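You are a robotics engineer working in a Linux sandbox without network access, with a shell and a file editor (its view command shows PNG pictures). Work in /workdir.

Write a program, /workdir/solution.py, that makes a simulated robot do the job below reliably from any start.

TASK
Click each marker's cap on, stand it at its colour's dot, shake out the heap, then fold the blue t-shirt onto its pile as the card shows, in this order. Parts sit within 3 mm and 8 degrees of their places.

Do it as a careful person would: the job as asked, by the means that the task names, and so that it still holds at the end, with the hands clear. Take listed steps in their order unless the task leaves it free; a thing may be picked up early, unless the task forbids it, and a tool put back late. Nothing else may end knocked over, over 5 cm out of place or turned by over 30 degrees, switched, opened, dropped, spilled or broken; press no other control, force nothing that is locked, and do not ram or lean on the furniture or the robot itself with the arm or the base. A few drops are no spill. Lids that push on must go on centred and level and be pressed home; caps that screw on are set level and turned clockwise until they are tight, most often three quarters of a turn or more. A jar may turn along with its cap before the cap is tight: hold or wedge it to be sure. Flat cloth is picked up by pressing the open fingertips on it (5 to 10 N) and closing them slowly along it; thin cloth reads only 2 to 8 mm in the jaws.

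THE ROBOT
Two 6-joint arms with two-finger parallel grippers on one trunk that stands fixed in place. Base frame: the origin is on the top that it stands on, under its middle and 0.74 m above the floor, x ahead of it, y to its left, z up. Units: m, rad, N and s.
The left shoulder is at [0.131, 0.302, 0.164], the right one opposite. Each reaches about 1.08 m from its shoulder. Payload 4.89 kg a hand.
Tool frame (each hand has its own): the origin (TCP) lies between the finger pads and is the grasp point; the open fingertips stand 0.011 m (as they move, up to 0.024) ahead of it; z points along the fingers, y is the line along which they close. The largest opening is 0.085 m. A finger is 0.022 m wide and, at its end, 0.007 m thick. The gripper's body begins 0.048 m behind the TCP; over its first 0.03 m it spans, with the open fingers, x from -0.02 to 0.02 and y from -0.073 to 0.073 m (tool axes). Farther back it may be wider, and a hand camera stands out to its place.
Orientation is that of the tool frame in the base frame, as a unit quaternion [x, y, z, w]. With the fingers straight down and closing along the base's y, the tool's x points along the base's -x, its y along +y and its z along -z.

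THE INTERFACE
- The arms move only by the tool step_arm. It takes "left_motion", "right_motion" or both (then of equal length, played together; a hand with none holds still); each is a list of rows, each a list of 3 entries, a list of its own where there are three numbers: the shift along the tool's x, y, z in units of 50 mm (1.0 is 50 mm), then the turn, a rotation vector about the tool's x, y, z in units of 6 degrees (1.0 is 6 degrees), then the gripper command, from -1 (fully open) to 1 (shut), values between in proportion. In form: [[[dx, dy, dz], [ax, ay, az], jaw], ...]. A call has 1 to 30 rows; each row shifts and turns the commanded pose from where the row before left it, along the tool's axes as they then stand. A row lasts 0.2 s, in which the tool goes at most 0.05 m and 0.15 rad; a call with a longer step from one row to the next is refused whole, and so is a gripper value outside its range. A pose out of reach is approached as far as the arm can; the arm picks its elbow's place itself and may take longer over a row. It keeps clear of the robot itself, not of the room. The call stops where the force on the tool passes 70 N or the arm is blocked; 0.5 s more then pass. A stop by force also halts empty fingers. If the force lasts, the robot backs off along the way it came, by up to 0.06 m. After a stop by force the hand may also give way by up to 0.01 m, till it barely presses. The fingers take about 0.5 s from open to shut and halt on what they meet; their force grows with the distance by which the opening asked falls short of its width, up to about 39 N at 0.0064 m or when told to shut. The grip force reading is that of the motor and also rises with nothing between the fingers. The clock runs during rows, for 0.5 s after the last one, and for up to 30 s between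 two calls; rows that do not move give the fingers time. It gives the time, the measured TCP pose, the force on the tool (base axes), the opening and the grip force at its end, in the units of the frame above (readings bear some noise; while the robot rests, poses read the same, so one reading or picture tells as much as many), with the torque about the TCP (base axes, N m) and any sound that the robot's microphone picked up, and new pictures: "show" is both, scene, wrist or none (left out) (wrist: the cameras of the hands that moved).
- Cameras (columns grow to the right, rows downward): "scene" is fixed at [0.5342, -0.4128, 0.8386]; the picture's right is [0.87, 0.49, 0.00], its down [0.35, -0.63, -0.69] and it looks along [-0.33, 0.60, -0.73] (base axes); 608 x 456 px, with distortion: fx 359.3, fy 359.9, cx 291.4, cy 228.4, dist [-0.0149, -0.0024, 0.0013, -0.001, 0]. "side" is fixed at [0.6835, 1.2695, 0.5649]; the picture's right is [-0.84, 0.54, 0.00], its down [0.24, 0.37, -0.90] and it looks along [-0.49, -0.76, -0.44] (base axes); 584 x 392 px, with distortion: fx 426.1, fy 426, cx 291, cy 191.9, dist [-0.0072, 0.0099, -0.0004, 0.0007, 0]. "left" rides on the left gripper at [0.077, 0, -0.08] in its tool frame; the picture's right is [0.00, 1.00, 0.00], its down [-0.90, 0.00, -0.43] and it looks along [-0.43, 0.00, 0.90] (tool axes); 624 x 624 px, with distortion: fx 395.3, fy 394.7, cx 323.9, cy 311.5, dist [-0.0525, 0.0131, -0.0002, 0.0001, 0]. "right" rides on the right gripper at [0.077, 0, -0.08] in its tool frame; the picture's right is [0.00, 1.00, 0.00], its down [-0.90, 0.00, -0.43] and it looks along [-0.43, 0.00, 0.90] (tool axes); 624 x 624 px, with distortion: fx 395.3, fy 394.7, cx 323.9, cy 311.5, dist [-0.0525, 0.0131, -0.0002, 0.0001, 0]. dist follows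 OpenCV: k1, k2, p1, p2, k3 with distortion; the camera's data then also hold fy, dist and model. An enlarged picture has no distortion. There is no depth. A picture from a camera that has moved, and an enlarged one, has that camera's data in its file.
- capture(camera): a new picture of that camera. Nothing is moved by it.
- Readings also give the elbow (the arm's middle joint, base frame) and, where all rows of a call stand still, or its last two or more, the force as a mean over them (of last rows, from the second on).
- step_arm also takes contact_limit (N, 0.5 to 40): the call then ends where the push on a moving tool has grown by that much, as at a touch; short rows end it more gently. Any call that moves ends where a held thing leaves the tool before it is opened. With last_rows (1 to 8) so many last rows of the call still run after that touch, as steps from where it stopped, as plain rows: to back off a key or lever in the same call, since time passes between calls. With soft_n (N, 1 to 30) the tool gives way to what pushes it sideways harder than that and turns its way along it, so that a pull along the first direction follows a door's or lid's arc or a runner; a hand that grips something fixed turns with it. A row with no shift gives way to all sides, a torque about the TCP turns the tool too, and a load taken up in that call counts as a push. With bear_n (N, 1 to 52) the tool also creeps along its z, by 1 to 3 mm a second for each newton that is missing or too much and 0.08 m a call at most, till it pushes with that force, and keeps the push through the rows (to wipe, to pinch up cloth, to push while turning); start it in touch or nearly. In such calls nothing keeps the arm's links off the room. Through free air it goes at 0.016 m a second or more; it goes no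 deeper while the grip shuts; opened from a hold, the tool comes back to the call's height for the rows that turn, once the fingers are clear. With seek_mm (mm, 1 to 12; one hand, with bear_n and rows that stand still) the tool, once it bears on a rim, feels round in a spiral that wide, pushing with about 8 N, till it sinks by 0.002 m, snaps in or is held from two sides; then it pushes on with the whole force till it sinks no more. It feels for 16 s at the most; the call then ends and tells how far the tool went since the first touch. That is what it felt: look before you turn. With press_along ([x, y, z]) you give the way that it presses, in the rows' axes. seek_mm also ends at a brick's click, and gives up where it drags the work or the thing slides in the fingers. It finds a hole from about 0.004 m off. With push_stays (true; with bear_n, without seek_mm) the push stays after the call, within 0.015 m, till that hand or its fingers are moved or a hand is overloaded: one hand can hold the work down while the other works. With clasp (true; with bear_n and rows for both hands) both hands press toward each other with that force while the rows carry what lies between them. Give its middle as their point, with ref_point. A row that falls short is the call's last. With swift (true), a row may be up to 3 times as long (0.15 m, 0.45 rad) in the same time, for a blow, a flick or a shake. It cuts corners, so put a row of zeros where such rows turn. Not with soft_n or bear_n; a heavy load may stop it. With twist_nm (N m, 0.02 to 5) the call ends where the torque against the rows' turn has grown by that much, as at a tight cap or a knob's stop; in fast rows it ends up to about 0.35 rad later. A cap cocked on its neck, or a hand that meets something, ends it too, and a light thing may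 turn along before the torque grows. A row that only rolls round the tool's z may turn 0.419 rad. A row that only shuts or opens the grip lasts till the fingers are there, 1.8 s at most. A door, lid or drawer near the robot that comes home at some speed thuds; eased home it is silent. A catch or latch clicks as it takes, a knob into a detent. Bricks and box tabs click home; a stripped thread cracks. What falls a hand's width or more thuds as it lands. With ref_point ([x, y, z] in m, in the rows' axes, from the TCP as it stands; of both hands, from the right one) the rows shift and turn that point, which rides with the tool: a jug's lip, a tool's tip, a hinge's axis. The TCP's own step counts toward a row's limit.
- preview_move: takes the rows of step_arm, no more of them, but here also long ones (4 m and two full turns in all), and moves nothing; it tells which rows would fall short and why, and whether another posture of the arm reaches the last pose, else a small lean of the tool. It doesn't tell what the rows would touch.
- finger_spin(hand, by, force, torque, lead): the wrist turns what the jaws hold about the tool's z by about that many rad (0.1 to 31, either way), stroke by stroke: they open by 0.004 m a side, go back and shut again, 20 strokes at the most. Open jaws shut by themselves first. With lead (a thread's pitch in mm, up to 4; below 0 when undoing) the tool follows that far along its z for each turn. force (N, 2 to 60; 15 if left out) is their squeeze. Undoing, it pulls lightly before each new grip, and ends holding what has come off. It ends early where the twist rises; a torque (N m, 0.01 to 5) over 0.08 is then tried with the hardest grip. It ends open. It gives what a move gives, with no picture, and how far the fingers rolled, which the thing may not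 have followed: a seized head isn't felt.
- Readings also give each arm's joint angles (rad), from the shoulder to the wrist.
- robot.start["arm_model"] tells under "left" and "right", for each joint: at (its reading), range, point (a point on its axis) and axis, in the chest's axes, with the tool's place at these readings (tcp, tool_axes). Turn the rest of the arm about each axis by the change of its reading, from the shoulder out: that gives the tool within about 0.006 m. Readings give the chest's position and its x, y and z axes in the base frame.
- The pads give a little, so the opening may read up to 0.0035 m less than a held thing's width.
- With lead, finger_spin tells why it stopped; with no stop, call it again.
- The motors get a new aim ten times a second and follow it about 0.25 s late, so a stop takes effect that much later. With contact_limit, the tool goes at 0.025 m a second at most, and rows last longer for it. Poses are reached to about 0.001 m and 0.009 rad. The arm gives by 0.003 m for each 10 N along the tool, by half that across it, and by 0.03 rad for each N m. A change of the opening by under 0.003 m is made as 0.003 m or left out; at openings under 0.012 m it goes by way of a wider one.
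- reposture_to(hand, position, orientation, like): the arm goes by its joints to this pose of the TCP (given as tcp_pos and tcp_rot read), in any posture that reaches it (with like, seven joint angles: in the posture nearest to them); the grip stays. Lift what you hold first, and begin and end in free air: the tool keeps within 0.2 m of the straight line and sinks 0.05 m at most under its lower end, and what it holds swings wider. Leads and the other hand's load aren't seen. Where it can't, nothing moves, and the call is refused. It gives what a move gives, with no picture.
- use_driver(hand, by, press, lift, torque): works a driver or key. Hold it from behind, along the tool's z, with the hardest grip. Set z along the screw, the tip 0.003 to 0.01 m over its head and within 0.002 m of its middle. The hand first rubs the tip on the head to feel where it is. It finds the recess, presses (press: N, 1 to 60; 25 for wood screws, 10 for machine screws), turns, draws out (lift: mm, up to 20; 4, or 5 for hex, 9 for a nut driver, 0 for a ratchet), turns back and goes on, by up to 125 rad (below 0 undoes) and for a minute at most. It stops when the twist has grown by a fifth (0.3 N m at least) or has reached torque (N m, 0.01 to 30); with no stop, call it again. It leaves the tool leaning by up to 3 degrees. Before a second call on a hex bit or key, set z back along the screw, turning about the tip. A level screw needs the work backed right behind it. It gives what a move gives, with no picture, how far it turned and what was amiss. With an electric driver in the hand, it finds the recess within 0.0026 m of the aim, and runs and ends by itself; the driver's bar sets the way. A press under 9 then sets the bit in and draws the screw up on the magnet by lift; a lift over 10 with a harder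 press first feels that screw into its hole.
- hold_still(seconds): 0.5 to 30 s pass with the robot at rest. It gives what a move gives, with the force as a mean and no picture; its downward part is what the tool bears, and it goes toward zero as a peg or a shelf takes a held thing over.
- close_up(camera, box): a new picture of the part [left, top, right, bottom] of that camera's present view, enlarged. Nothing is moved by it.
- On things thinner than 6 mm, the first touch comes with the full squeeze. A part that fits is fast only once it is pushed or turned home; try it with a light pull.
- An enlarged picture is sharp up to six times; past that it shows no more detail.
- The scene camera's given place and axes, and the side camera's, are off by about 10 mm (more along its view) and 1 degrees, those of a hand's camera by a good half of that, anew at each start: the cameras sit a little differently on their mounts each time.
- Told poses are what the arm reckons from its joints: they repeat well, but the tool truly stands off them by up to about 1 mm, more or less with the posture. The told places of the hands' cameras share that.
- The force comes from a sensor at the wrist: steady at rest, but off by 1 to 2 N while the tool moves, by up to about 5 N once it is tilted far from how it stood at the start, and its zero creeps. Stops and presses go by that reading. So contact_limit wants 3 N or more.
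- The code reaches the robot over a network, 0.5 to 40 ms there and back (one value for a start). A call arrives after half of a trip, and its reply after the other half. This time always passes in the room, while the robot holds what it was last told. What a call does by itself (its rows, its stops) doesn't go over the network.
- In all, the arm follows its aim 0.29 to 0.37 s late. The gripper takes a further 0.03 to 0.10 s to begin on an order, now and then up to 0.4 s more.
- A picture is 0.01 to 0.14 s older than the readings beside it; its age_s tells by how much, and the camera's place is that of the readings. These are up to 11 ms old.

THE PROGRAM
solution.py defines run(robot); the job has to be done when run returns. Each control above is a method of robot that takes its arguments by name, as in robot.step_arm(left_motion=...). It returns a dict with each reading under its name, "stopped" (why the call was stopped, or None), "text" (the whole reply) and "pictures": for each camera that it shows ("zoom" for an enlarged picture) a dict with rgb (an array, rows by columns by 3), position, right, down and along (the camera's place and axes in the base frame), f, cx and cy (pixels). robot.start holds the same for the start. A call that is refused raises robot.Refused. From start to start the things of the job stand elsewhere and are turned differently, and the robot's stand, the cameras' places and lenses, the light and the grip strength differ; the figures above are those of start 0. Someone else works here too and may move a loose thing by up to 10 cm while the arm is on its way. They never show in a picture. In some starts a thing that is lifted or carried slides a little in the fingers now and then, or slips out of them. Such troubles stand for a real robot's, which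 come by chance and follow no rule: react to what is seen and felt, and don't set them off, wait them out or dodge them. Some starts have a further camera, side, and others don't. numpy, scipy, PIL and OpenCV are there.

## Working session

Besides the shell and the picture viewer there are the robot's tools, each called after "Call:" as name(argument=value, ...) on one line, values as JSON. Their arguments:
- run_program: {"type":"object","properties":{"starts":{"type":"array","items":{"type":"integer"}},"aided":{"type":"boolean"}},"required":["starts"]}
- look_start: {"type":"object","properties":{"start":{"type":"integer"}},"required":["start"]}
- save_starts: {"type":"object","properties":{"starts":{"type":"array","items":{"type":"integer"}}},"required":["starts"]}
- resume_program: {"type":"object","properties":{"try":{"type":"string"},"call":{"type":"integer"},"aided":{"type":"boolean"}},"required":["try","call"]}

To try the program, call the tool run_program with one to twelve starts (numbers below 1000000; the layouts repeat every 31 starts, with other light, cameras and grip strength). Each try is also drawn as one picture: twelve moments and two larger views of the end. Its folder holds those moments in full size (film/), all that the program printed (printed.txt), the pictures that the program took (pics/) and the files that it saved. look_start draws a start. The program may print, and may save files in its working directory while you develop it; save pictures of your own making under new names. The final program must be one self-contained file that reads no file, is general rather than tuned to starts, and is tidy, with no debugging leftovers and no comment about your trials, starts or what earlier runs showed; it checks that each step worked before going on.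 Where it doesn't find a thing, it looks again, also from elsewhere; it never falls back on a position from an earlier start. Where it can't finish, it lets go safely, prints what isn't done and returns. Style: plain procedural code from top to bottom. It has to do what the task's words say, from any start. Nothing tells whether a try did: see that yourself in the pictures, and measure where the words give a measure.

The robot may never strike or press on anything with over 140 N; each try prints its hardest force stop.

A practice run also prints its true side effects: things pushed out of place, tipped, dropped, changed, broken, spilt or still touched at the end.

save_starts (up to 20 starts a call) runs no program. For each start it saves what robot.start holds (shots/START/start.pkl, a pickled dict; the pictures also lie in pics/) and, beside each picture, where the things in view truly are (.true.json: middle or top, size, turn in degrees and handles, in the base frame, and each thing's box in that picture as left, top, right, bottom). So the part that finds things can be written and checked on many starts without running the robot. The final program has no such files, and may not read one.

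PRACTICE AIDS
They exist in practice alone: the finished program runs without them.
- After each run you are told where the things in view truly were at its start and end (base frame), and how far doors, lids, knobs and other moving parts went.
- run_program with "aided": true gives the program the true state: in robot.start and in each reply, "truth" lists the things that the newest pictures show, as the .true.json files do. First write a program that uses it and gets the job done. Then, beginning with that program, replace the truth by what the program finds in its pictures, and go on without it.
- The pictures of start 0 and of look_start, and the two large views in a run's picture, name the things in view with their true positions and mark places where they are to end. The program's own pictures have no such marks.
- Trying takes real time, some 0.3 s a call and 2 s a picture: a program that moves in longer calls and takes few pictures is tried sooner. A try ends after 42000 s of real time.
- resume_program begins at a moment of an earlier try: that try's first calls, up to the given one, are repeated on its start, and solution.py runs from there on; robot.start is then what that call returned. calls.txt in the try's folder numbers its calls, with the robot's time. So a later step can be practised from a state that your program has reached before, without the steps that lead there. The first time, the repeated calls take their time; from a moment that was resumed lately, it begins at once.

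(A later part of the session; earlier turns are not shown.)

```bash
cd /workdir && cat src/cloth.py src/see.py src/b1.py
```

```text
FILM = set()  #D
LAYER = 0.0008
LEANS = np.array([(heading, tilt) for heading in range(0, 360, 20) for tilt in (-30, -15, 0, 15, 30, 45, 58)], float)


def fingers_at(point, R, width=0.0):
    """The tool's place at which the lowest edge of the fingertips is at the point."""
    return np.array(point, float) - R[..., 2] * tip_ahead(width) + R[..., 0] * 0.011 * np.clip(R[..., 2:, 0] / 0.25, -1, 1)


def tip_of(hand):
    p, R = pose(hand)
    return p - fingers_at(np.zeros(3), R, opening(hand))


def lean_of(hand):
    R = pose(hand)[1]
    return np.array([math.atan2(-R[0, 1], R[1, 1]) / DEG + 180, math.asin(R[2, 0]) / DEG])


def options(hand, point, leans, sway):
    """The poses with these leans that bring the fingertips to the point and leave the arm room."""
    R = sway @ Rot.from_euler("ZY", leans * [1, -1], degrees=True).as_matrix() @ tool()
    p = fingers_at(point, R)
    roll, margin, spheres = arm(hand, p, R)
    table = {"p": p, "R": R, "roll": roll, "spheres": spheres, "free": gaps(margin, spheres), "lean": leans}
    return {key: column[table["free"] > 0.003] for key, column in table.items()}


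def plan(given, closing=None, slant=0.0, spacing=0.09):
    """Legs of tool poses that take each hand's fingertips along its track, with room for both arms. A track's points are (x, y, z)
    or (x, y, z, degrees by which the hand has turned). The hands go on from where they are; or, given the ways in which their fingers
    should close at the second point, they begin at the first."""
    tracks = {h: np.array([np.r_[point, 0][:4] for point in [tip_of(h)] * (closing is None) + list(t)]) for h, t in given.items()}
    lengths = np.max([np.linalg.norm(np.diff(t, axis=0) * [1, 1, 1, 0.002], axis=1) for t in tracks.values()], axis=0)
    marks = np.r_[0, np.cumsum(np.maximum(np.ceil(lengths / spacing), 1))].astype(int)
    points = {h: np.transpose([np.interp(np.arange(marks[-1] + 1), marks, column) for column in t.T]) for h, t in tracks.items()}
    stages, total = [], 0
    for k in range(marks[-1] + 1):
        stage, cost = {}, {}
        for hand in HANDS:
            if hand not in tracks or (k == 0 and closing is None):
                p, R = pose(hand)
                roll, _, spheres = arm(hand, p[None], R[None])
                stage[hand] = {"p": p[None], "R": R[None], "roll": roll, "spheres": spheres, "free": np.ones(1), "lean": lean_of(hand)[None], "turned": 0}
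            else:
                first = lean_of(hand)[0] if closing is None else math.atan2(closing[hand][1], closing[hand][0]) / DEG + 90
                sway = spin(np.cross(Z, closing[hand]), slant) if closing and k <= marks[1] else np.eye(3)
                stage[hand] = options(hand, points[hand][k, :3], LEANS + [first + points[hand][k, 3], 0], sway) | {"turned": points[hand][k, 3]}
            if not len(stage[hand]["p"]):
                raise Stuck("an arm can't reach the shirt")
            cost[hand] = (np.maximum(0.025 - stage[hand]["free"], 0) / 0.008) ** 2 + 0.3 * (stage[hand]["lean"][:, 1] / 30) ** 2
            if hand in tracks and k > 0:
                cost[hand] = cost[hand] + 8 * np.sin((stage[hand]["lean"][:, 0] - first - points[hand][k, 3]) * DEG) ** 2
            if k == marks[1] and hand in (closing or ()):
                cost[hand] = cost[hand] + 2 * (stage[hand]["lean"][:, 1] / 30) ** 2 + 20 * np.cross(stage[hand]["R"][:, :, 1], closing[hand])[:, 2] ** 2
        gap = np.array([apart(spheres, stage["right"]["spheres"]) for spheres in stage["left"]["spheres"]])
        here = cost["left"][:, None] + cost["right"] + (np.maximum(0.025 - gap, 0) / 0.008) ** 2 + 1e6 * (gap < 0.003) * (k > 0 or closing is not None)
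        for hand in HANDS * (k > 0):
            now, before = stage[hand], stages[-1][hand]
            change = np.abs((now["lean"] - before["lean"][:, None] - [now["turned"] - before["turned"], 0] + 180) % 360 - 180) / [20, 15]
            jump = (change.max(-1) > 1.6) | (np.abs(now["roll"] - before["roll"][:, None]) > 2)
            ways = total[:, None, :] + (2 * (change ** 2).sum(-1) + 1e6 * jump)[:, :, None]
            now["from"], total = ways.argmin(0).T, ways.min(0).T
        total = total + here
        stages.append(stage)
    i, j = np.unravel_index(total.argmin(), total.shape)
    poses = []
    for stage in stages[::-1]:
        poses.insert(0, {h: (stage[h]["p"][n], stage[h]["R"][n]) for h, n in zip(HANDS, (i, j))})
        if "from" in stage["left"]:
            j = stage["right"]["from"][i, j]
            i = stage["left"]["from"][j, i]
    between = [arm(h, *stacked([q for a, b in zip(poses, poses[1:]) for q in line(a[h], b[h], 3)]))[2] for h in HANDS]
    if spacing > 0.04 and (total.min() >= 1e6 or apart(*between).min() < 0.003):
        return plan(given, closing, slant, 0.03)
    if total.min() >= 1e6:
        raise Stuck("the arms have no room for a move with the shirt")
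    S["plan cost"] = total.min()  #D
    return [[{h: stop[h] for h in tracks} for stop in poses[a:b]] for a, b in zip(np.r_[0, marks[:-1] + 1], marks + 1)][closing is None:]


def follow(legs, step=0.048, **kw):
    """Plays planned legs with the shirt in hand."""
    reply = go(*sum(legs, []), step=step, **kw)
    if any(opening(h) < LAYER for h in legs[0][0]):
        raise Stuck("the shirt slipped out of the fingers")
    return reply


def stroked(track, stroke):
    """The track with two more points: to stroke the edge flat once it is let go, and to rise from it."""
    end = np.r_[track[-1], 0][:4]
    return list(track) + [end + np.r_[stroke, 0], end + np.r_[stroke + 0.07 * Z, 0]]


def lay(legs, step=0.035):
    """Carries the shirt along all but the last two legs, opens the fingers and goes on along those."""
    *carry, stroke, rise = legs
    follow(carry, step)
    film("over", FILM)  #D
    opened = {h: (0.7 * p + 0.3 * stroke[-1][h][0], R, 0.028) for h, (p, R) in carry[-1][-1].items()}
    go(opened | {"rows": 3}, stroke[-1] | {"step": 0.012}, *rise)


def take(closing, width, layers):
    """Presses the open fingertips on the cloth and closes them along it. A thick edge is pinned by the inner finger
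    while the outer one sweeps it up; the hand then leans so that the outer one stays down."""
    call("step_arm", **{h + "_motion": [[[0, 0, 0], [0, 0, 0], jaw_of(width)]] * 3 for h in closing}, bear_n=10)
    film("on", FILM & set(closing))  #D
    widths, thickness = np.r_[np.linspace(width, 0.015, 2 + int(width / 0.0125)), 0, 0], layers * LAYER
    steps, rows = -np.diff(np.maximum(widths, thickness)) * (layers > 4), {}
    for hand, out in closing.items():
        R, S["jaw"][hand] = pose(hand)[1], 1.0
        turn = R.T @ np.cross(Z, out) * thickness * (1 / 0.024 - 1 / width) / (width - thickness) / (6 * DEG)
        rows[hand + "_motion"] = [[(-R.T @ out * step / 2 / 0.05).tolist(), (turn * step).tolist(), jaw_of(w)] for step, w in zip(steps, widths[1:])]
    call("step_arm", **rows, bear_n=10)
    film("took", FILM & set(closing))  #D


def pinch(tracks, closing, width=0.024, layers=2):
    """Pinches so many layers at the cloth's edge, at the first point of each hand's track, and farther in if it gets too few.
    The fingers close along the given ways out of the cloth. Gives the legs that are planned from there on."""
    hover, down, *legs = plan({h: [t[0] + 0.07 * Z] + t for h, t in tracks.items()}, closing, (layers > 2) * layers * LAYER / max(width, 0.048))
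    approach({h: (p, R, width) for h, (p, R) in hover[0].items()})
    for farther in (0, 0.004, 0.009):
        poses, wide = {h: (down[-1][h][0] - farther * out, down[-1][h][1]) for h, out in closing.items()}, min(width + farther, OPEN)
        if farther:
            release(0.02, closing)
        go(*({h: (p + above / R[2, 2] * R[:, 2], R, wide) for h, (p, R) in poses.items()} | {"step": step} for above, step in [(0.03, 0.035), (0.011, 0.008)]))
        take(closing, wide, layers)
        say("pinch " + " ".join(f"{h[0]}{lean_of(h).round()}" for h in tracks) + f" cost {S['plan cost']:.0f}")  #D
        closing = {h: out for h, out in closing.items() if opening(h) < max(1, layers * 0.7) * LAYER}
        if not closing:
            return legs
    raise Stuck("the fingers didn't get hold of the shirt")


def release(width, hands):
    go({h: (*pose(h), width) for h in hands} | {"rows": 3}, {h: (pose(h)[0] - 0.05 * pose(h)[1][:, 2], pose(h)[1]) for h in hands} | {"step": 0.025})


def shake(hands, size, n):
    now = {h: pose(h) for h in hands}
    follow([[{h: (p - Z * down, R) for h, (p, R) in now.items()} for down in [size, 0] * n + [0, 0]]], step=0.14, swift=True)


def lookout(hand, target, distance, headings, other=None, tilts=(8, 18, 28, 40, 55, 70)):
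    """The steepest pose with room from which the hand's camera sees the target."""
    for tilt, heading in itertools.product(tilts, headings):
        p, R = aim(target, tool(heading, tilt), distance)
        if room(hand, p, R, other) > 0.015:
            return p, R, OPEN
    raise Stuck("there is no room to look at the shirt")


CELL = 0.002
CORNER, CELLS = np.array([-0.3, -0.35]), (500, 800)
HALF_SHIRT = np.array([(0, 0), (0, 0.17), (0.28, 0.175), (0.268, 0.21), (0.359, 0.274), (0.438, 0.152), (0.473, 0.074), (0.486, 0.06), (0.476, 0)])


def hidden_in(v, pile):
    """Where in the picture the robot, or the pile, hides what lies on the table."""
    hidden = np.zeros(v["rgb"].shape[:2], np.uint8)
    for hand, side in zip(HANDS, (-1, 1)):
        foot = np.array([at(ARM_BASE * side, z) * [side, 1, 1] for z in (0.03, 0.1, 0.17)])
        for centres, radii in [(arm(hand, *pose(hand))[2], ARM_RADII), hand_balls(*pose(hand), opening(hand)), (foot, np.full(3, 0.072))]:
            for pixel, depth, radius in zip(project(v, centres), (centres - v["place"]) @ v["axes"][:, 2], radii):
                if depth > 1.5 * radius and np.abs(pixel).max() < 2000:
                    cv2.circle(hidden, pixel.astype(int).tolist(), int(6 + 1.12 * v["lens"][0, 0] * radius / depth), 1, -1)
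    corners = np.array(list(itertools.product(*(boxes()[4] + [[-0.012], [0.012]]).T)))
    if pile and ((corners - v["place"]) @ v["axes"][:, 2]).min() > 0.02:
        cv2.fillConvexPoly(hidden, cv2.convexHull(project(v, corners).astype(np.int32)), 1)
    return hidden


def glance(hand, pile=True):
    v = snap(hand)
    return dict(v, hidden=hidden_in(v, pile))


def is_blue(rgb):
    a, b = chroma(cv2.GaussianBlur(rgb, (0, 0), 0.8))
    return (b > 0.10) & (b - a > 0.28) & (a < 0.02) & (rgb.max(-1) > 20)


def cloth_map(views, z, limits=(-np.inf, np.inf)):
    """The shirt as seen from above at the level z, within limits in y: which cells are seen, and how far each lies outside its outline."""
    grid = np.dstack([*(CORNER[:, None, None] + CELL * np.indices(CELLS)), np.full(CELLS, z)])
    rgb, seen = np.zeros((*CELLS, 3), np.uint8), np.zeros(CELLS, bool)
    for v in views:
        new = warp(v, grid, 255 - 255 * v["hidden"]) == 255
        rgb[new & ~seen], seen = warp(v, grid)[new & ~seen], seen | new
    distance, nearest = ndimage.distance_transform_edt(~seen, return_indices=True)
    blue = is_blue(rgb[tuple(nearest)]) & (distance < 0.03 / CELL) & (limits[0] < grid[..., 1]) & (grid[..., 1] < limits[1])
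    labels, count = ndimage.label(ndimage.binary_opening(ndimage.binary_fill_holes(ndimage.binary_closing(blue, iterations=2))))
    areas = ndimage.sum(seen, labels, range(1, count + 1)) * CELL ** 2
    if not count or areas.max() < 0.004:
        return None
    body = labels == 1 + areas.argmax()
    outside = np.where(body, 0.5 - ndimage.distance_transform_edt(body), ndimage.distance_transform_edt(~body) - 0.5) * CELL
    return {"rgb": rgb, "seen": seen, "body": body & seen, "outside": outside, "points": CORNER + CELL * np.argwhere(body & seen)}


def read(m, layer, points):
    return ndimage.map_coordinates(m[layer].astype(np.float32, copy=False), ((np.asarray(points)[..., :2] - CORNER) / CELL).T, order=1, mode="nearest")


def on_shirt(lie, u, w, z=0.0):
    """The point that lies u up from the middle of the hem and w to its right, for a shirt that lies at (x, y, angle)."""
    return at(lie, z) + np.multiply.outer(u, flat(lie[2])) + np.multiply.outer(w, flat(lie[2] - math.pi / 2))


def in_shirt(lie, points):
    offset = np.asarray(points)[..., :2] - lie[:2]
    return offset @ flat(lie[2])[:2], offset @ flat(lie[2] - math.pi / 2)[:2]


def outline(sides):
    """Points (u, w) along these sides of the flat shirt, a centimetre apart, and the way out from each."""
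    legs = [(np.linspace(a, b, math.ceil(np.linalg.norm(b - a) / 0.01), endpoint=False), unit((b - a)[::-1] * [-1, 1])) for a, b in zip(HALF_SHIRT, HALF_SHIRT[1:])]
    edge, out = np.vstack([points for points, _ in legs]), np.vstack([np.tile(way, (len(points), 1)) for points, way in legs])
    return np.vstack([edge * [1, s] for s in sides]), np.vstack([out * [1, s] for s in sides])


def refine(m, lie, edge):
    """The lie near this one at which the edge best follows the shirt's outline, and the misses at those of its points that are seen."""
    seen = read(m, "seen", on_shirt(lie, *edge.T)) > 0.5
    fit = least_squares(lambda x: read(m, "outside", on_shirt(x, *edge[seen].T)), lie, x_scale=[1, 1, 4], diff_step=1e-3, loss="cauchy", f_scale=0.005, max_nfev=30)
    return fit.x, np.where(seen, read(m, "outside", on_shirt(fit.x, *edge.T)), np.nan)


def match(m, edge, out):
    """The lie, anywhere and at any angle, at which the edge best follows the shirt's outline, and its misses."""
    low, high = ((m["points"].min(0) - 0.05 - CORNER) / CELL).astype(int).clip(0), ((m["points"].max(0) + 0.05 - CORNER) / CELL).astype(int)
    signs = np.where(m["body"], 1.0, -1.0 * m["seen"])[low[0]:high[0]:2, low[1]:high[1]:2].astype(np.float32)
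    middle, best = edge.mean(0), (-np.inf,)
    for angle in np.arange(0, 360, 5) * DEG:
        kernel = np.zeros((181, 181), np.float32)
        for offset in (-0.03, -0.016, -0.006, 0.006, 0.016):
            cells = np.round(on_shirt((0, 0, angle), *(edge - middle + offset * out).T)[:, :2] / (2 * CELL)).astype(int) + 90
            np.add.at(kernel, tuple(cells.T), 1 if offset < 0 else -1.5)
        scores = cv2.filter2D(np.pad(signs, 1, constant_values=-1), -1, kernel, borderType=cv2.BORDER_REPLICATE)[1:-1, 1:-1]
        place = CORNER + CELL * (low + 2 * np.array(np.unravel_index(scores.argmax(), scores.shape)))
        best = max(best, (scores.max(), np.r_[on_shirt((*place, angle), *-middle)[:2], angle]), key=lambda b: b[0])
    return refine(m, best[1], edge)


def agreement(misses, within):
    """The share of an edge that lies so near the outline, where unseen points count half."""
    unseen = np.isnan(misses)
    return ((np.abs(misses[~unseen]) < within).sum() + 0.5 * unseen.sum()) / len(misses)


def side_piece(side):
    edge, out = outline([side])
    part = (np.abs(edge[:, 1]) > 0.1) & (edge[:, 0] > 0.02)
    return edge[part], out[part]


def print_area(m):
    """How much of the yellow and red print shows on the shirt, in square metres."""
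    a, b = chroma(m["rgb"])
    inner = m["body"] & (m["outside"] < -0.008)
    return float(((b - a)[inner] < np.median((b - a)[m["body"]]) - 0.7).sum() * CELL ** 2)


def find_collar(m, lie):
    """The lie near this one at which the shirt's neck follows the outline, and how well it does."""
    edge, out = outline([1, -1])
    neck = np.abs(edge[:, 1]) < 0.085
    edge, neck = edge[neck & (edge[:, 0] > 0.4)], on_shirt(lie, 0.476, 0)
    best = (np.inf,)
    for angle in lie[2] + np.arange(-14, 15, 2) * DEG:
        origins = on_shirt((*neck[:2], angle), *np.meshgrid(np.arange(-0.06, 0.061, 0.003) - 0.476, np.arange(-0.04, 0.041, 0.003))).reshape(-1, 1, 3)
        misses = read(m, "outside", (origins + on_shirt((0, 0, angle), *edge.T)).reshape(-1, 3)).reshape(len(origins), -1)
        scores = np.minimum(np.abs(misses), 0.01).mean(1) + 0.002 * (angle - lie[2]) ** 2
        best = min(best, (scores.min(), np.r_[origins[scores.argmin(), 0, :2], angle]), key=lambda b: b[0])
    return best[1], best[0]


def run(robot):
    global V
    begin(robot)
    V = {"rounds": 4, "least": 0.5, "flat": 0.72}
    S["dice"] = np.random.default_rng(START)
    def job():
        quick_setup()
        pretend_slid()
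        for attempt in range(3):
            try:
                return fold_shirt()
            except Stuck as e:
                import traceback
                print("STUCK", e, [f.name for f in traceback.extract_tb(e.__traceback__)])
                say("stuck")
                put_shirt_down()
                if S["last"]["time"] > 200:
                    return inspect()
    guarded(job)
```

```bash
cd /workdir && cat src/shirt.py
```

```text
ASIDE = (vec(-0.1, 0.9, 0.3), tool(250, 0), OPEN)
HALF_WIDTH, NECK, GRIP_LINE = 0.101, 0.476, 0.412
PILE, PILE_HALF = vec(0.35, 0.081, 0.05), np.array([0.122, 0.1075])


def inspect(z=0.003):
    """The shirt on the table, seen by both hands' cameras; None if it isn't there."""
    approach({"left": lookout("left", vec(0.31, 0.53, 0) + S["shift"], 0.62, (270, 300, 240, 330), rest()), "right": (*rest(), OPEN)})
    views = [glance("left")]
    approach({"left": ASIDE, "right": lookout("right", vec(0.31, 0.38, 0) + S["shift"], 0.48, (100, 120, 80, 140), ASIDE)})
    views.append(glance("right"))
    keep(S.get("tag", "table"), views)  #D
    return cloth_map(views, z)


def inspect_pile(z):
    """The pile, and what lies on it, from straight above."""
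    approach({"left": ASIDE, "right": lookout("right", PILE + S["shift"] + S["pile moved"], 0.40, (120, 140, 100, 160), ASIDE, (15, 25, 40))})
    views = [glance("right", False)]
    keep("pile" if z > 0.05 else "bare", views)  #D
    m = cloth_map(views, z, (-np.inf, boxes()[0, 1, 1] + 0.4 * (z - PILE[2]) + 0.01))
    if m is None:
        raise Stuck("the pile isn't found")
    return m


def find_pile():
    """The pile's middle and the way in which its collars point."""
    (x, y), _, angle = cv2.minAreaRect((inspect_pile(0.047)["points"] * 1000).astype(np.float32))
    S["pile"] = vec(x / 1000, y / 1000, (135 + (angle + 45) % 90) * DEG)
    S["pile moved"] = at(S["pile"] - PILE - S["shift"], 0)
    print("pile", S["pile moved"], S["pile"][2] / DEG, _)  #D


def ways(lie):
    """The directions up the shirt and to its right."""
    return flat(lie[2]), flat(lie[2] - math.pi / 2)


def on_table(spot):
    return np.minimum(spot, at(S["table"][1] - 0.012, 0))


def edge_at(m, point, way, depth=0.004):
    """The spot so deep inside the shirt's outline on a line through the point, on the side to which the way leads."""
    points = at(point, 0) + np.arange(-0.06, 0.06, 0.001)[:, None] * way
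    inside = np.flatnonzero(read(m, "outside", points) < 0)
    if not len(inside):
        raise Stuck("the shirt's edge isn't where it should be")
    return points[inside[-1]] - depth * way


def corner_at(m, point, way, within):
    """The point of the shirt near this one that lies farthest along a way."""
    near = m["points"][np.linalg.norm(m["points"] - point[:2], axis=1) < within]
    if not len(near):
        raise Stuck("the shirt's corner isn't where it should be")
    return at(near[(near @ way[:2]).argmax()], 0)


def end_hold(m, end):
    """A spot just inside this end of the shirt, and the way out from it."""
    out = unit(end - at(m["points"][np.linalg.norm(m["points"] - end[:2], axis=1) < 0.035].mean(0), 0) + 1e-4 * X)
    return on_table(end - 0.008 * out), out


def hem_hold(m, lie, side):
    up, out = ways(lie)[0], side * ways(lie)[1]
    return on_table(edge_at(m, corner_at(m, on_shirt(lie, 0, 0.17 * side), out - up, 0.1) + 0.016 * up, out))


def cuff_hold(m, lie, side, u):
    """A spot on the cuff, so far up the shirt, and the way out from it."""
    out = on_shirt((0, 0, lie[2]), -0.575, 0.818 * side)
    return on_table(edge_at(m, on_shirt(lie, u, side * (0.21 + 0.7 * (u - 0.268))), out)), out


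def clear_of_shoulder(spots):
    """The shift along the table that brings these spots out from under the left shoulder."""
    return max(0.0, *(0.3 - spot[0] for spot in spots)) * X + 0.05 * Z


def hanging_length():
    """How far the shirt hangs down from the left hand."""
    top = tip_of("left")
    approach({"right": lookout("right", at(top, 0.3), 0.5, (90, 75, 105), None, (80, 70, 60))})
    v = glance("right")
    keep("hang", [v])  #D
    heights, across = np.arange(top[2] - 0.15, 0.03, -0.004), unit(np.cross(top - v["place"], Z))
    grid = at(top, 0) + heights[:, None, None] * Z + np.arange(-0.16, 0.16, 0.004)[:, None] * across
    labels, count = ndimage.label(ndimage.binary_opening(is_blue(warp(v, grid)) & (warp(v, grid, v["hidden"]) == 0), iterations=2))
    if not count:
        raise Stuck("the shirt doesn't hang from the hand")
    return top[2] - heights[(labels == 1 + np.bincount(labels.ravel())[1:].argmax()).any(1)].min()


def over_the_edge(span, z):
    edge, y = S["table"][1, 0], max(0.24, 0.26 + S["shift"][1])
    return {"right": vec(edge + 0.04, y, z), "left": vec(edge + 0.02, y + span, z)}


def shake_out(spot, out):
    """Shakes the shirt from this spot, takes its lowest corner with the right hand, shakes it between both and draws it onto the table."""
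    edge, dy = S["table"][1, 0], max(S["shift"][1], 0)
    tail, way = vec(edge - 0.125, 0.30 + dy, 0), flat(110 * DEG)
    free = spot + (clear_of_shoulder([spot]) if 0.25 < spot[1] < 0.65 else 0.05 * Z)
    follow(pinch({"left": [spot, free, at(free, 0.3), at((free + tail) / 2 + 0.07 * X, 0.6), at(tail + 0.07 * way, 0.66)]}, {"left": out}, 0.03))
    S["lifted"] = True
    shake(["left"], 0.10, 3)
    length = hanging_length()
    drawn = min(0.40, length - 0.05)
    follow(plan({"left": [at(tail, length + 0.02), at(tail + 0.10 * way, length - 0.06), at(tail + drawn * way, length + 0.07 - drawn)]}))
    approach({"right": lookout("right", tail + 0.08 * way, 0.35, (90, 110, 70))})
    views = [glance("right")]
    keep("tail", views)  #D
    m = cloth_map(views, 0.005)
    if m is None:
        raise Stuck("the shirt's lower end isn't seen")
    spot, out = end_hold(m, corner_at(m, vec(1.35, tail[1], 0), -way, 1))
    slack = over_the_edge(length - 0.05, 0.37)
    pinch({"right": [spot, at(spot, 0.22), slack["right"]]}, {"right": out})
    follow(plan({h: [at(tip_of(h), max(0.22, tip_of(h)[2] + 0.05)), slack[h]] for h in HANDS}))
    follow(plan({"right": [slack["right"]], "left": [slack["left"] + 0.2 * Y]}), step=0.005, contact_limit=3)
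    span = np.linalg.norm(tip_of("left") - tip_of("right")) - 0.012
    print("length", length, "span", span)  #D
    follow(plan({h: [p] for h, p in over_the_edge(span, 0.37).items()}))
    shake(HANDS, 0.09, 2)
    end = vec(edge - 0.18 + 0.27 * dy, 0.29 + 0.8 * dy, 0)
    rights = [over_the_edge(span, 0.14)["right"], at(end + 0.10 * X, 0.07), at(end, 0.012)]
    follow(plan({"right": rights, "left": [r + span * flat(angle * DEG) for r, angle in zip(rights, (93, 113, 134 + 45 * dy))]}))
    release(0.03, HANDS)


def best_lie():
    """Where the spread shirt fits best between the board, the left arm's foot and the table's edges."""
    edge = outline([1, -1])[0]

    def space(lie):
        points = on_shirt(lie, *edge.T)
        (x, y), near = S["table"][1] - points[:, :2].max(0), points[:, 1].min() - boxes()[0, 1, 1]
        foot = np.hypot(points[:, 0] - ARM_BASE[0], points[:, 1] + ARM_BASE[1]).min() - 0.075
        return min(foot, (x + 0.035) / 2, (y + 0.07) / 3, near - 0.005, 0.015) - 0.01 * lie[1]

    return max((vec(S["table"][1, 0] - 0.008 - 0.17 * math.sin(angle * DEG), y, angle * DEG) for angle in range(92, 108, 2) for y in np.arange(0.24, 0.42, 0.01)), key=space)


def spread(m, lie, side):
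    """Lifts the shirt by the hem corner and the sleeve of this side, shakes it and draws it flat over the table's front edge.
    Taken by its outer side, the shirt is turned over."""
    goal = best_lie()
    up, out = ways(goal)
    (cuff, off_cuff), hem = cuff_hold(m, lie, side, 0.345), hem_hold(m, lie, side)
    front, end = over_the_edge(0, 0.37)["right"], on_shirt(goal, 0.014, -0.16)
    stops = [(front, flat(93 * DEG), 90, 0), (at(front, 0.14), flat(95 * DEG), 90, 0), (at(end + 0.33 * out, 0.10), up, 60, 0),
             (at(end + 0.2 * out, 0.06), up, 25, 0), (at(end + 0.06 * out, 0.035), up, 8, 0.008), (at(end, 0.007), up, 0, 0.015)]
    tracks, turn = {}, (goal[2] - lie[2]) / DEG
    for hand, spot, far, turned in [("right", hem, 0, turn), ("left", cuff, 1, turn + 70 * (side > 0))]:
        points = [np.r_[p + far * ((0.365 - eased) * along + (0.075 + eased) * (math.sin(slope * DEG) * Z - math.cos(slope * DEG) * out)), turned * min(1, (k + 1) / 3)]
                  for k, (p, along, slope, eased) in enumerate(stops)]
        free = spot + clear_of_shoulder([(hem + cuff) / 2])
        tracks[hand] = [spot, free, at(free + 0.03 * X, 0.22)] + stroked(points, -0.03 * out)
    legs = pinch(tracks, {"right": side * ways(lie)[1], "left": off_cuff})
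    follow(legs[:3])
    shake(HANDS, 0.09, 2)
    lay(legs[3:], 0.048)


def find_heap():
    """A spot by which to lift the shirt from the shelf beside the table, and the way out from it; None if it isn't there."""
    for x, heading in [(0.02, 200), (0.2, 160), (-0.1, 240)]:
        approach({"left": lookout("left", vec(x, 0.95, -0.04) + S["shift"], 0.38, (heading, heading + 30, heading - 30), rest()), "right": (*rest(), OPEN)})
        views = [glance("left")]
        keep("heap", views)  #D
        m = cloth_map(views, -0.03)
        if m and m["points"][:, 1].mean() > S["table"][1, 1] + 0.03:
            out = flat(S["dice"].uniform(165, 200) * DEG)
            return at(edge_at(m, at(m["points"].mean(0), 0) + 0.09 * out, out, 0.008), -0.04), out
    return None


def any_hold(m):
    """A spot by which to lift the shirt from the table or, if little of it is there, from the pile, and the way out from it."""
    free = m and m["points"][m["points"][:, 1] > boxes()[0, 1, 1] + 0.05]
    if m is None or len(free) * CELL ** 2 < 0.01:
        return at(S["pile"][:2] + S["dice"].uniform(-0.05, 0.05, 2), PILE[2] + 0.01), Y
    way = flat((S["dice"].uniform(270, 320) if len(free) > 0.9 * len(m["points"]) else S["dice"].uniform(40, 90)) * DEG)
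    return end_hold(m, corner_at(m, vec(1.27, 0.42, 0), way, 1))


def lay_open(hold):
    """Shakes and spreads the shirt till it lies flat and face down. Gives its map and its lie."""
    for _ in range(V["rounds"]):
        if hold:
            shake_out(*hold)
            S["tag"] = "diag"  #D
        m, sides = inspect(), {}
        if m:
            lie, misses = match(m, *outline([1, -1]))
            face_up = print_area(m) > 0.0004
            sides = {side: match(m, *side_piece(side)) for side in ((1, -1) if face_up else (-1, 1))}
            print("open", lie, best_lie(), f"{agreement(misses, 0.012):.2f} print {print_area(m) * 1e4:.1f}", *[f"| {s} {l[2] / DEG:.0f} {agreement(e, 0.008):.2f}" for s, (l, e) in sides.items()])  #D
            sides = {side: lie for side, (lie, misses) in sides.items() if agreement(misses, 0.008) > 0.65 and abs(lie[2] / DEG - 100) < 45}
            if len(sides) == 2 and not face_up and agreement(misses, 0.012) > V["flat"] and abs(lie[2] / DEG - 100) < 15:
                return m, lie
        hold = not sides and any_hold(m)
        if sides:
            side = next(iter(sides))
            spread(m, sides[side], side)
            S["tag"] = "flat"  #D
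    raise Stuck("the shirt doesn't lie flat")


def fold_side(m, lie, side):
    """Folds this side of the shirt, with its sleeve, onto the back; the inner side comes first. Gives the new map and lie."""
    up, out = ways(lie)[0], side * ways(lie)[1]
    (cuff, off_cuff), tracks = cuff_hold(m, lie, side, 0.33), {}
    for hand, spot, turn, pull, stroke in [("right", hem_hold(m, lie, side), 0, -0.004, -out), ("left", cuff, 70 * side, 0.008, off_cuff - 2 * (off_cuff @ out) * out)]:
        flap = side * in_shirt(lie, spot)[1] - HALF_WIDTH
        arc = [np.r_[spot - across * flap * out + pull * up + (0.007 * across + high * flap) * Z, turn * across / 2] for across, high in [(1, 0.85), (2, 0)]]
        tracks[hand] = [spot] + stroked(arc, 0.03 * stroke)
    lay(pinch(tracks, {"right": out, "left": off_cuff}), 0.025)
    S["tag"] = "one" if side < 0 else "strip"  #D
    m = inspect(0.005)
    if m is None:
        raise Stuck("the shirt isn't on the table")
    lie, misses = refine(m, lie, np.clip(outline([1, -1])[0], [-1, -HALF_WIDTH], [1, HALF_WIDTH if side > 0 else 1]))
    print("check", side, lie, f"{agreement(misses, 0.008):.2f} {agreement(misses, 0.015):.2f} {np.nanmin(misses):.3f} {np.nanmax(misses):.3f}")  #D
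    if agreement(misses, 0.015) < V["least"]:
        raise Stuck("a side's fold isn't straight")
    return m, lie


def look_at_collar(lie):
    """Where the middle of the strip is at the level of its neck, as seen by the hands that hold up its hem."""
    views = sorted((glance(h, False) for h in HANDS), key=lambda v: abs(in_shirt(lie, v["place"])[1]))
    keep("dragged", views)  #D
    m = cloth_map(views, 0.005, (boxes()[0, 1, 1] + 0.005, np.inf))
    seen, miss = find_collar(m, lie) if m else (lie, 1)
    print("collar", in_shirt(lie, on_shirt(seen, NECK, 0)), seen[2] / DEG, miss, TRUTH[0] and in_shirt(lie, TRUTH[0]["neck"]))  #D
    if miss > 0.004:
        raise Stuck("the collar isn't seen")
    lie = np.r_[on_shirt((*on_shirt(seen, NECK, 0)[:2], lie[2]), -NECK, 0)[:2], lie[2]]
    sides = [in_shirt(lie, edge_at(m, on_shirt(lie, 0.425, s * HALF_WIDTH), s * ways(lie)[1], 0))[1] for s in (-1, 1)]
    print("sides", sides)  #D
    return on_shirt(lie, NECK, np.mean(sides) * (abs(np.ptp(sides) / 2 - HALF_WIDTH) < 0.012))


def fold_hem(m, lie):
    """Draws the strip by its hem corners till its upper half lies across the pile, where both hands reach it, and folds the hem up to the collar.
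    It halts on the way to look at the collar against the table. Gives the shirt's lie."""
    (up, out), pile, sides = ways(lie), S["pile"], {"right": -1, "left": 1}
    closing = {h: unit(s * out - up) for h, s in sides.items()}
    spots = {h: corner_at(m, on_shirt(lie, 0, s * HALF_WIDTH), closing[h], 0.06) - 0.012 * closing[h] for h, s in sides.items()}
    skew, across = (spots["left"] - spots["right"]) @ up / 2, {h: in_shirt(lie, spot)[1] for h, spot in spots.items()}

    def lie_at(neck, angle):
        return np.r_[(neck - NECK * flat(angle))[:2], angle]

    def tracks(now, turned, steps):
        return {h: [np.r_[on_shirt(now, u + s * skew * math.cos(2 * yaw * DEG), across[h], z), turned - s * (yaw - steps[0][2])] for u, z, yaw in steps]
                for h, s in sides.items()}

    halt, top = lie_at(on_shirt(pile, 0, 0.235), pile[2] - 88 * DEG), [(0.14, 0.205, 18), (0.27, 0.235, 45)]
    first = tracks(halt, (halt[2] - lie[2]) / DEG, [(0.35, 0.115, 0), (0.035, 0.12, 0), *top, (0.27, 0.075, 90), (0.27, 0.15, 90), (0.27, 0.075, 90)])
    follow(pinch({h: [spot, at(spot - 0.02 * up, 0.07)] + first[h] for h, spot in spots.items()}, closing, 0.03, 4)[:5], 0.035)
    neck, hem = look_at_collar(halt), on_shirt(halt, 0.035, 0)
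    way, reach = unit(neck - hem), np.linalg.norm(neck - hem) + 0.013
    drawn = lie_at(neck - way * (in_shirt(pile, neck)[1] - 0.073) / (way @ ways(pile)[1]), math.atan2(way[1], way[0]))
    if abs(in_shirt(pile, on_shirt(drawn, NECK, 0))[0]) > 0.035:
        raise Stuck("the shirt would miss the pile")
    back = tracks(halt, 0, [*top[::-1], (0.035, 0.12, 0)])
    over = tracks(drawn, (drawn[2] - halt[2]) / DEG, [top[1], *top, (0.37, 0.15, 80), (GRIP_LINE + 0.015, 0.075, 90)])
    farther = np.r_[on_shirt(drawn, NECK - reach, 0) - hem, 0]
    lay(plan({h: stroked(back[h][1:] + [back[h][-1] + farther] + over[h][1:], 0.016 * (ways(drawn)[0] + s * ways(drawn)[1])) for h, s in sides.items()}), 0.03)
    inspect_pile(0.062)  #D
    print("neck off", TRUTH[0] and np.array(in_shirt(drawn, TRUTH[0]["neck"])) - [NECK, 0], drawn[2] / DEG, reach, skew, across)  #D
    return drawn


def turn_onto_pile(lie):
    """Lifts the folded shirt by hem and shoulders together, turns it and lays it face up on the pile, its collar over the others."""
    up, pile, tracks = ways(lie)[0], S["pile"], {}
    turn, end = (pile[2] - math.pi - lie[2]) / DEG, PILE_HALF[0] - NECK + GRIP_LINE
    for hand, w in (("left", 0.078), ("right", -0.078)):
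        spot = on_shirt(lie, GRIP_LINE + 0.039, -w, PILE[2] + 0.002)
        turning = np.r_[on_shirt(pile, -0.07, -0.05, 0.30) + w * flat(lie[2] + (90 + turn / 2) * DEG), turn / 2]
        laying = [np.r_[on_shirt(pile, u, w, PILE[2] + z), turn] for u, z in [(-0.138, 0.24), (-0.138, 0.188), (-0.08, 0.16), (0, 0.095), (end, 0.018)]]
        tracks[hand] = [spot, at(spot - 0.11 * up, 0.17), at(spot - 0.16 * up, 0.29), turning] + stroked(laying, 0.08 * ways(pile)[0] - 0.006 * Z)
    FILM.update(HANDS)  #D
    legs = pinch(tracks, {h: up for h in HANDS}, 0.078, 8)
    follow(legs[:4], 0.035)
    truth("hang")  #D
    lay(legs[4:], 0.025)
    FILM.clear()  #D


def check_pile():
    m = inspect_pile(0.062)
    u, w = in_shirt(S["pile"], m["points"])
    print("on pile", np.array([u.min(), u.max(), w.min(), w.max()]), print_area(m) * 1e4)  #D
    more_views("stereo")  #D
    oblique()  #D
    if np.abs(u).max() > PILE_HALF[0] + 0.03 or np.abs(w).max() > PILE_HALF[1] + 0.03 or print_area(m) < 0.0004:
        raise Stuck("the shirt doesn't lie neatly on the pile")


def put_shirt_down():
    """Lays a shirt that is still in hand on the free part of the table, and takes the hands off it."""
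    hands = [h for h in HANDS if S["jaw"][h] == 1 and opening(h) >= LAYER]
    if hands and max(tip_of(h)[2] for h in hands) > 0.02:
        if hands[1:]:
            release(0.03, hands[1:])
        hand, middle = hands[0], vec(S["table"][1, 0] - 0.15, 0.34 + max(S["shift"][1], 0), 0)
        approach({"right": (*rest(), OPEN)} if hand == "left" else {"left": ASIDE})
        end = middle + (0.3 if hand == "left" else 0.05) * flat(105 * DEG)
        follow(plan({hand: [at(tip_of(hand), 0.4), at(middle, 0.58), at((middle + end) / 2, 0.25), at(end, 0.06)]}))
    release(0.04, HANDS)


def fold_shirt():
    find_pile()
    m, lie = lay_open(not (S.get("lifted") and inspect()) and find_heap())
    for side in (-1, 1):
        m, lie = fold_side(m, lie, side)
    turn_onto_pile(fold_hem(m, lie))
    check_pile()
```

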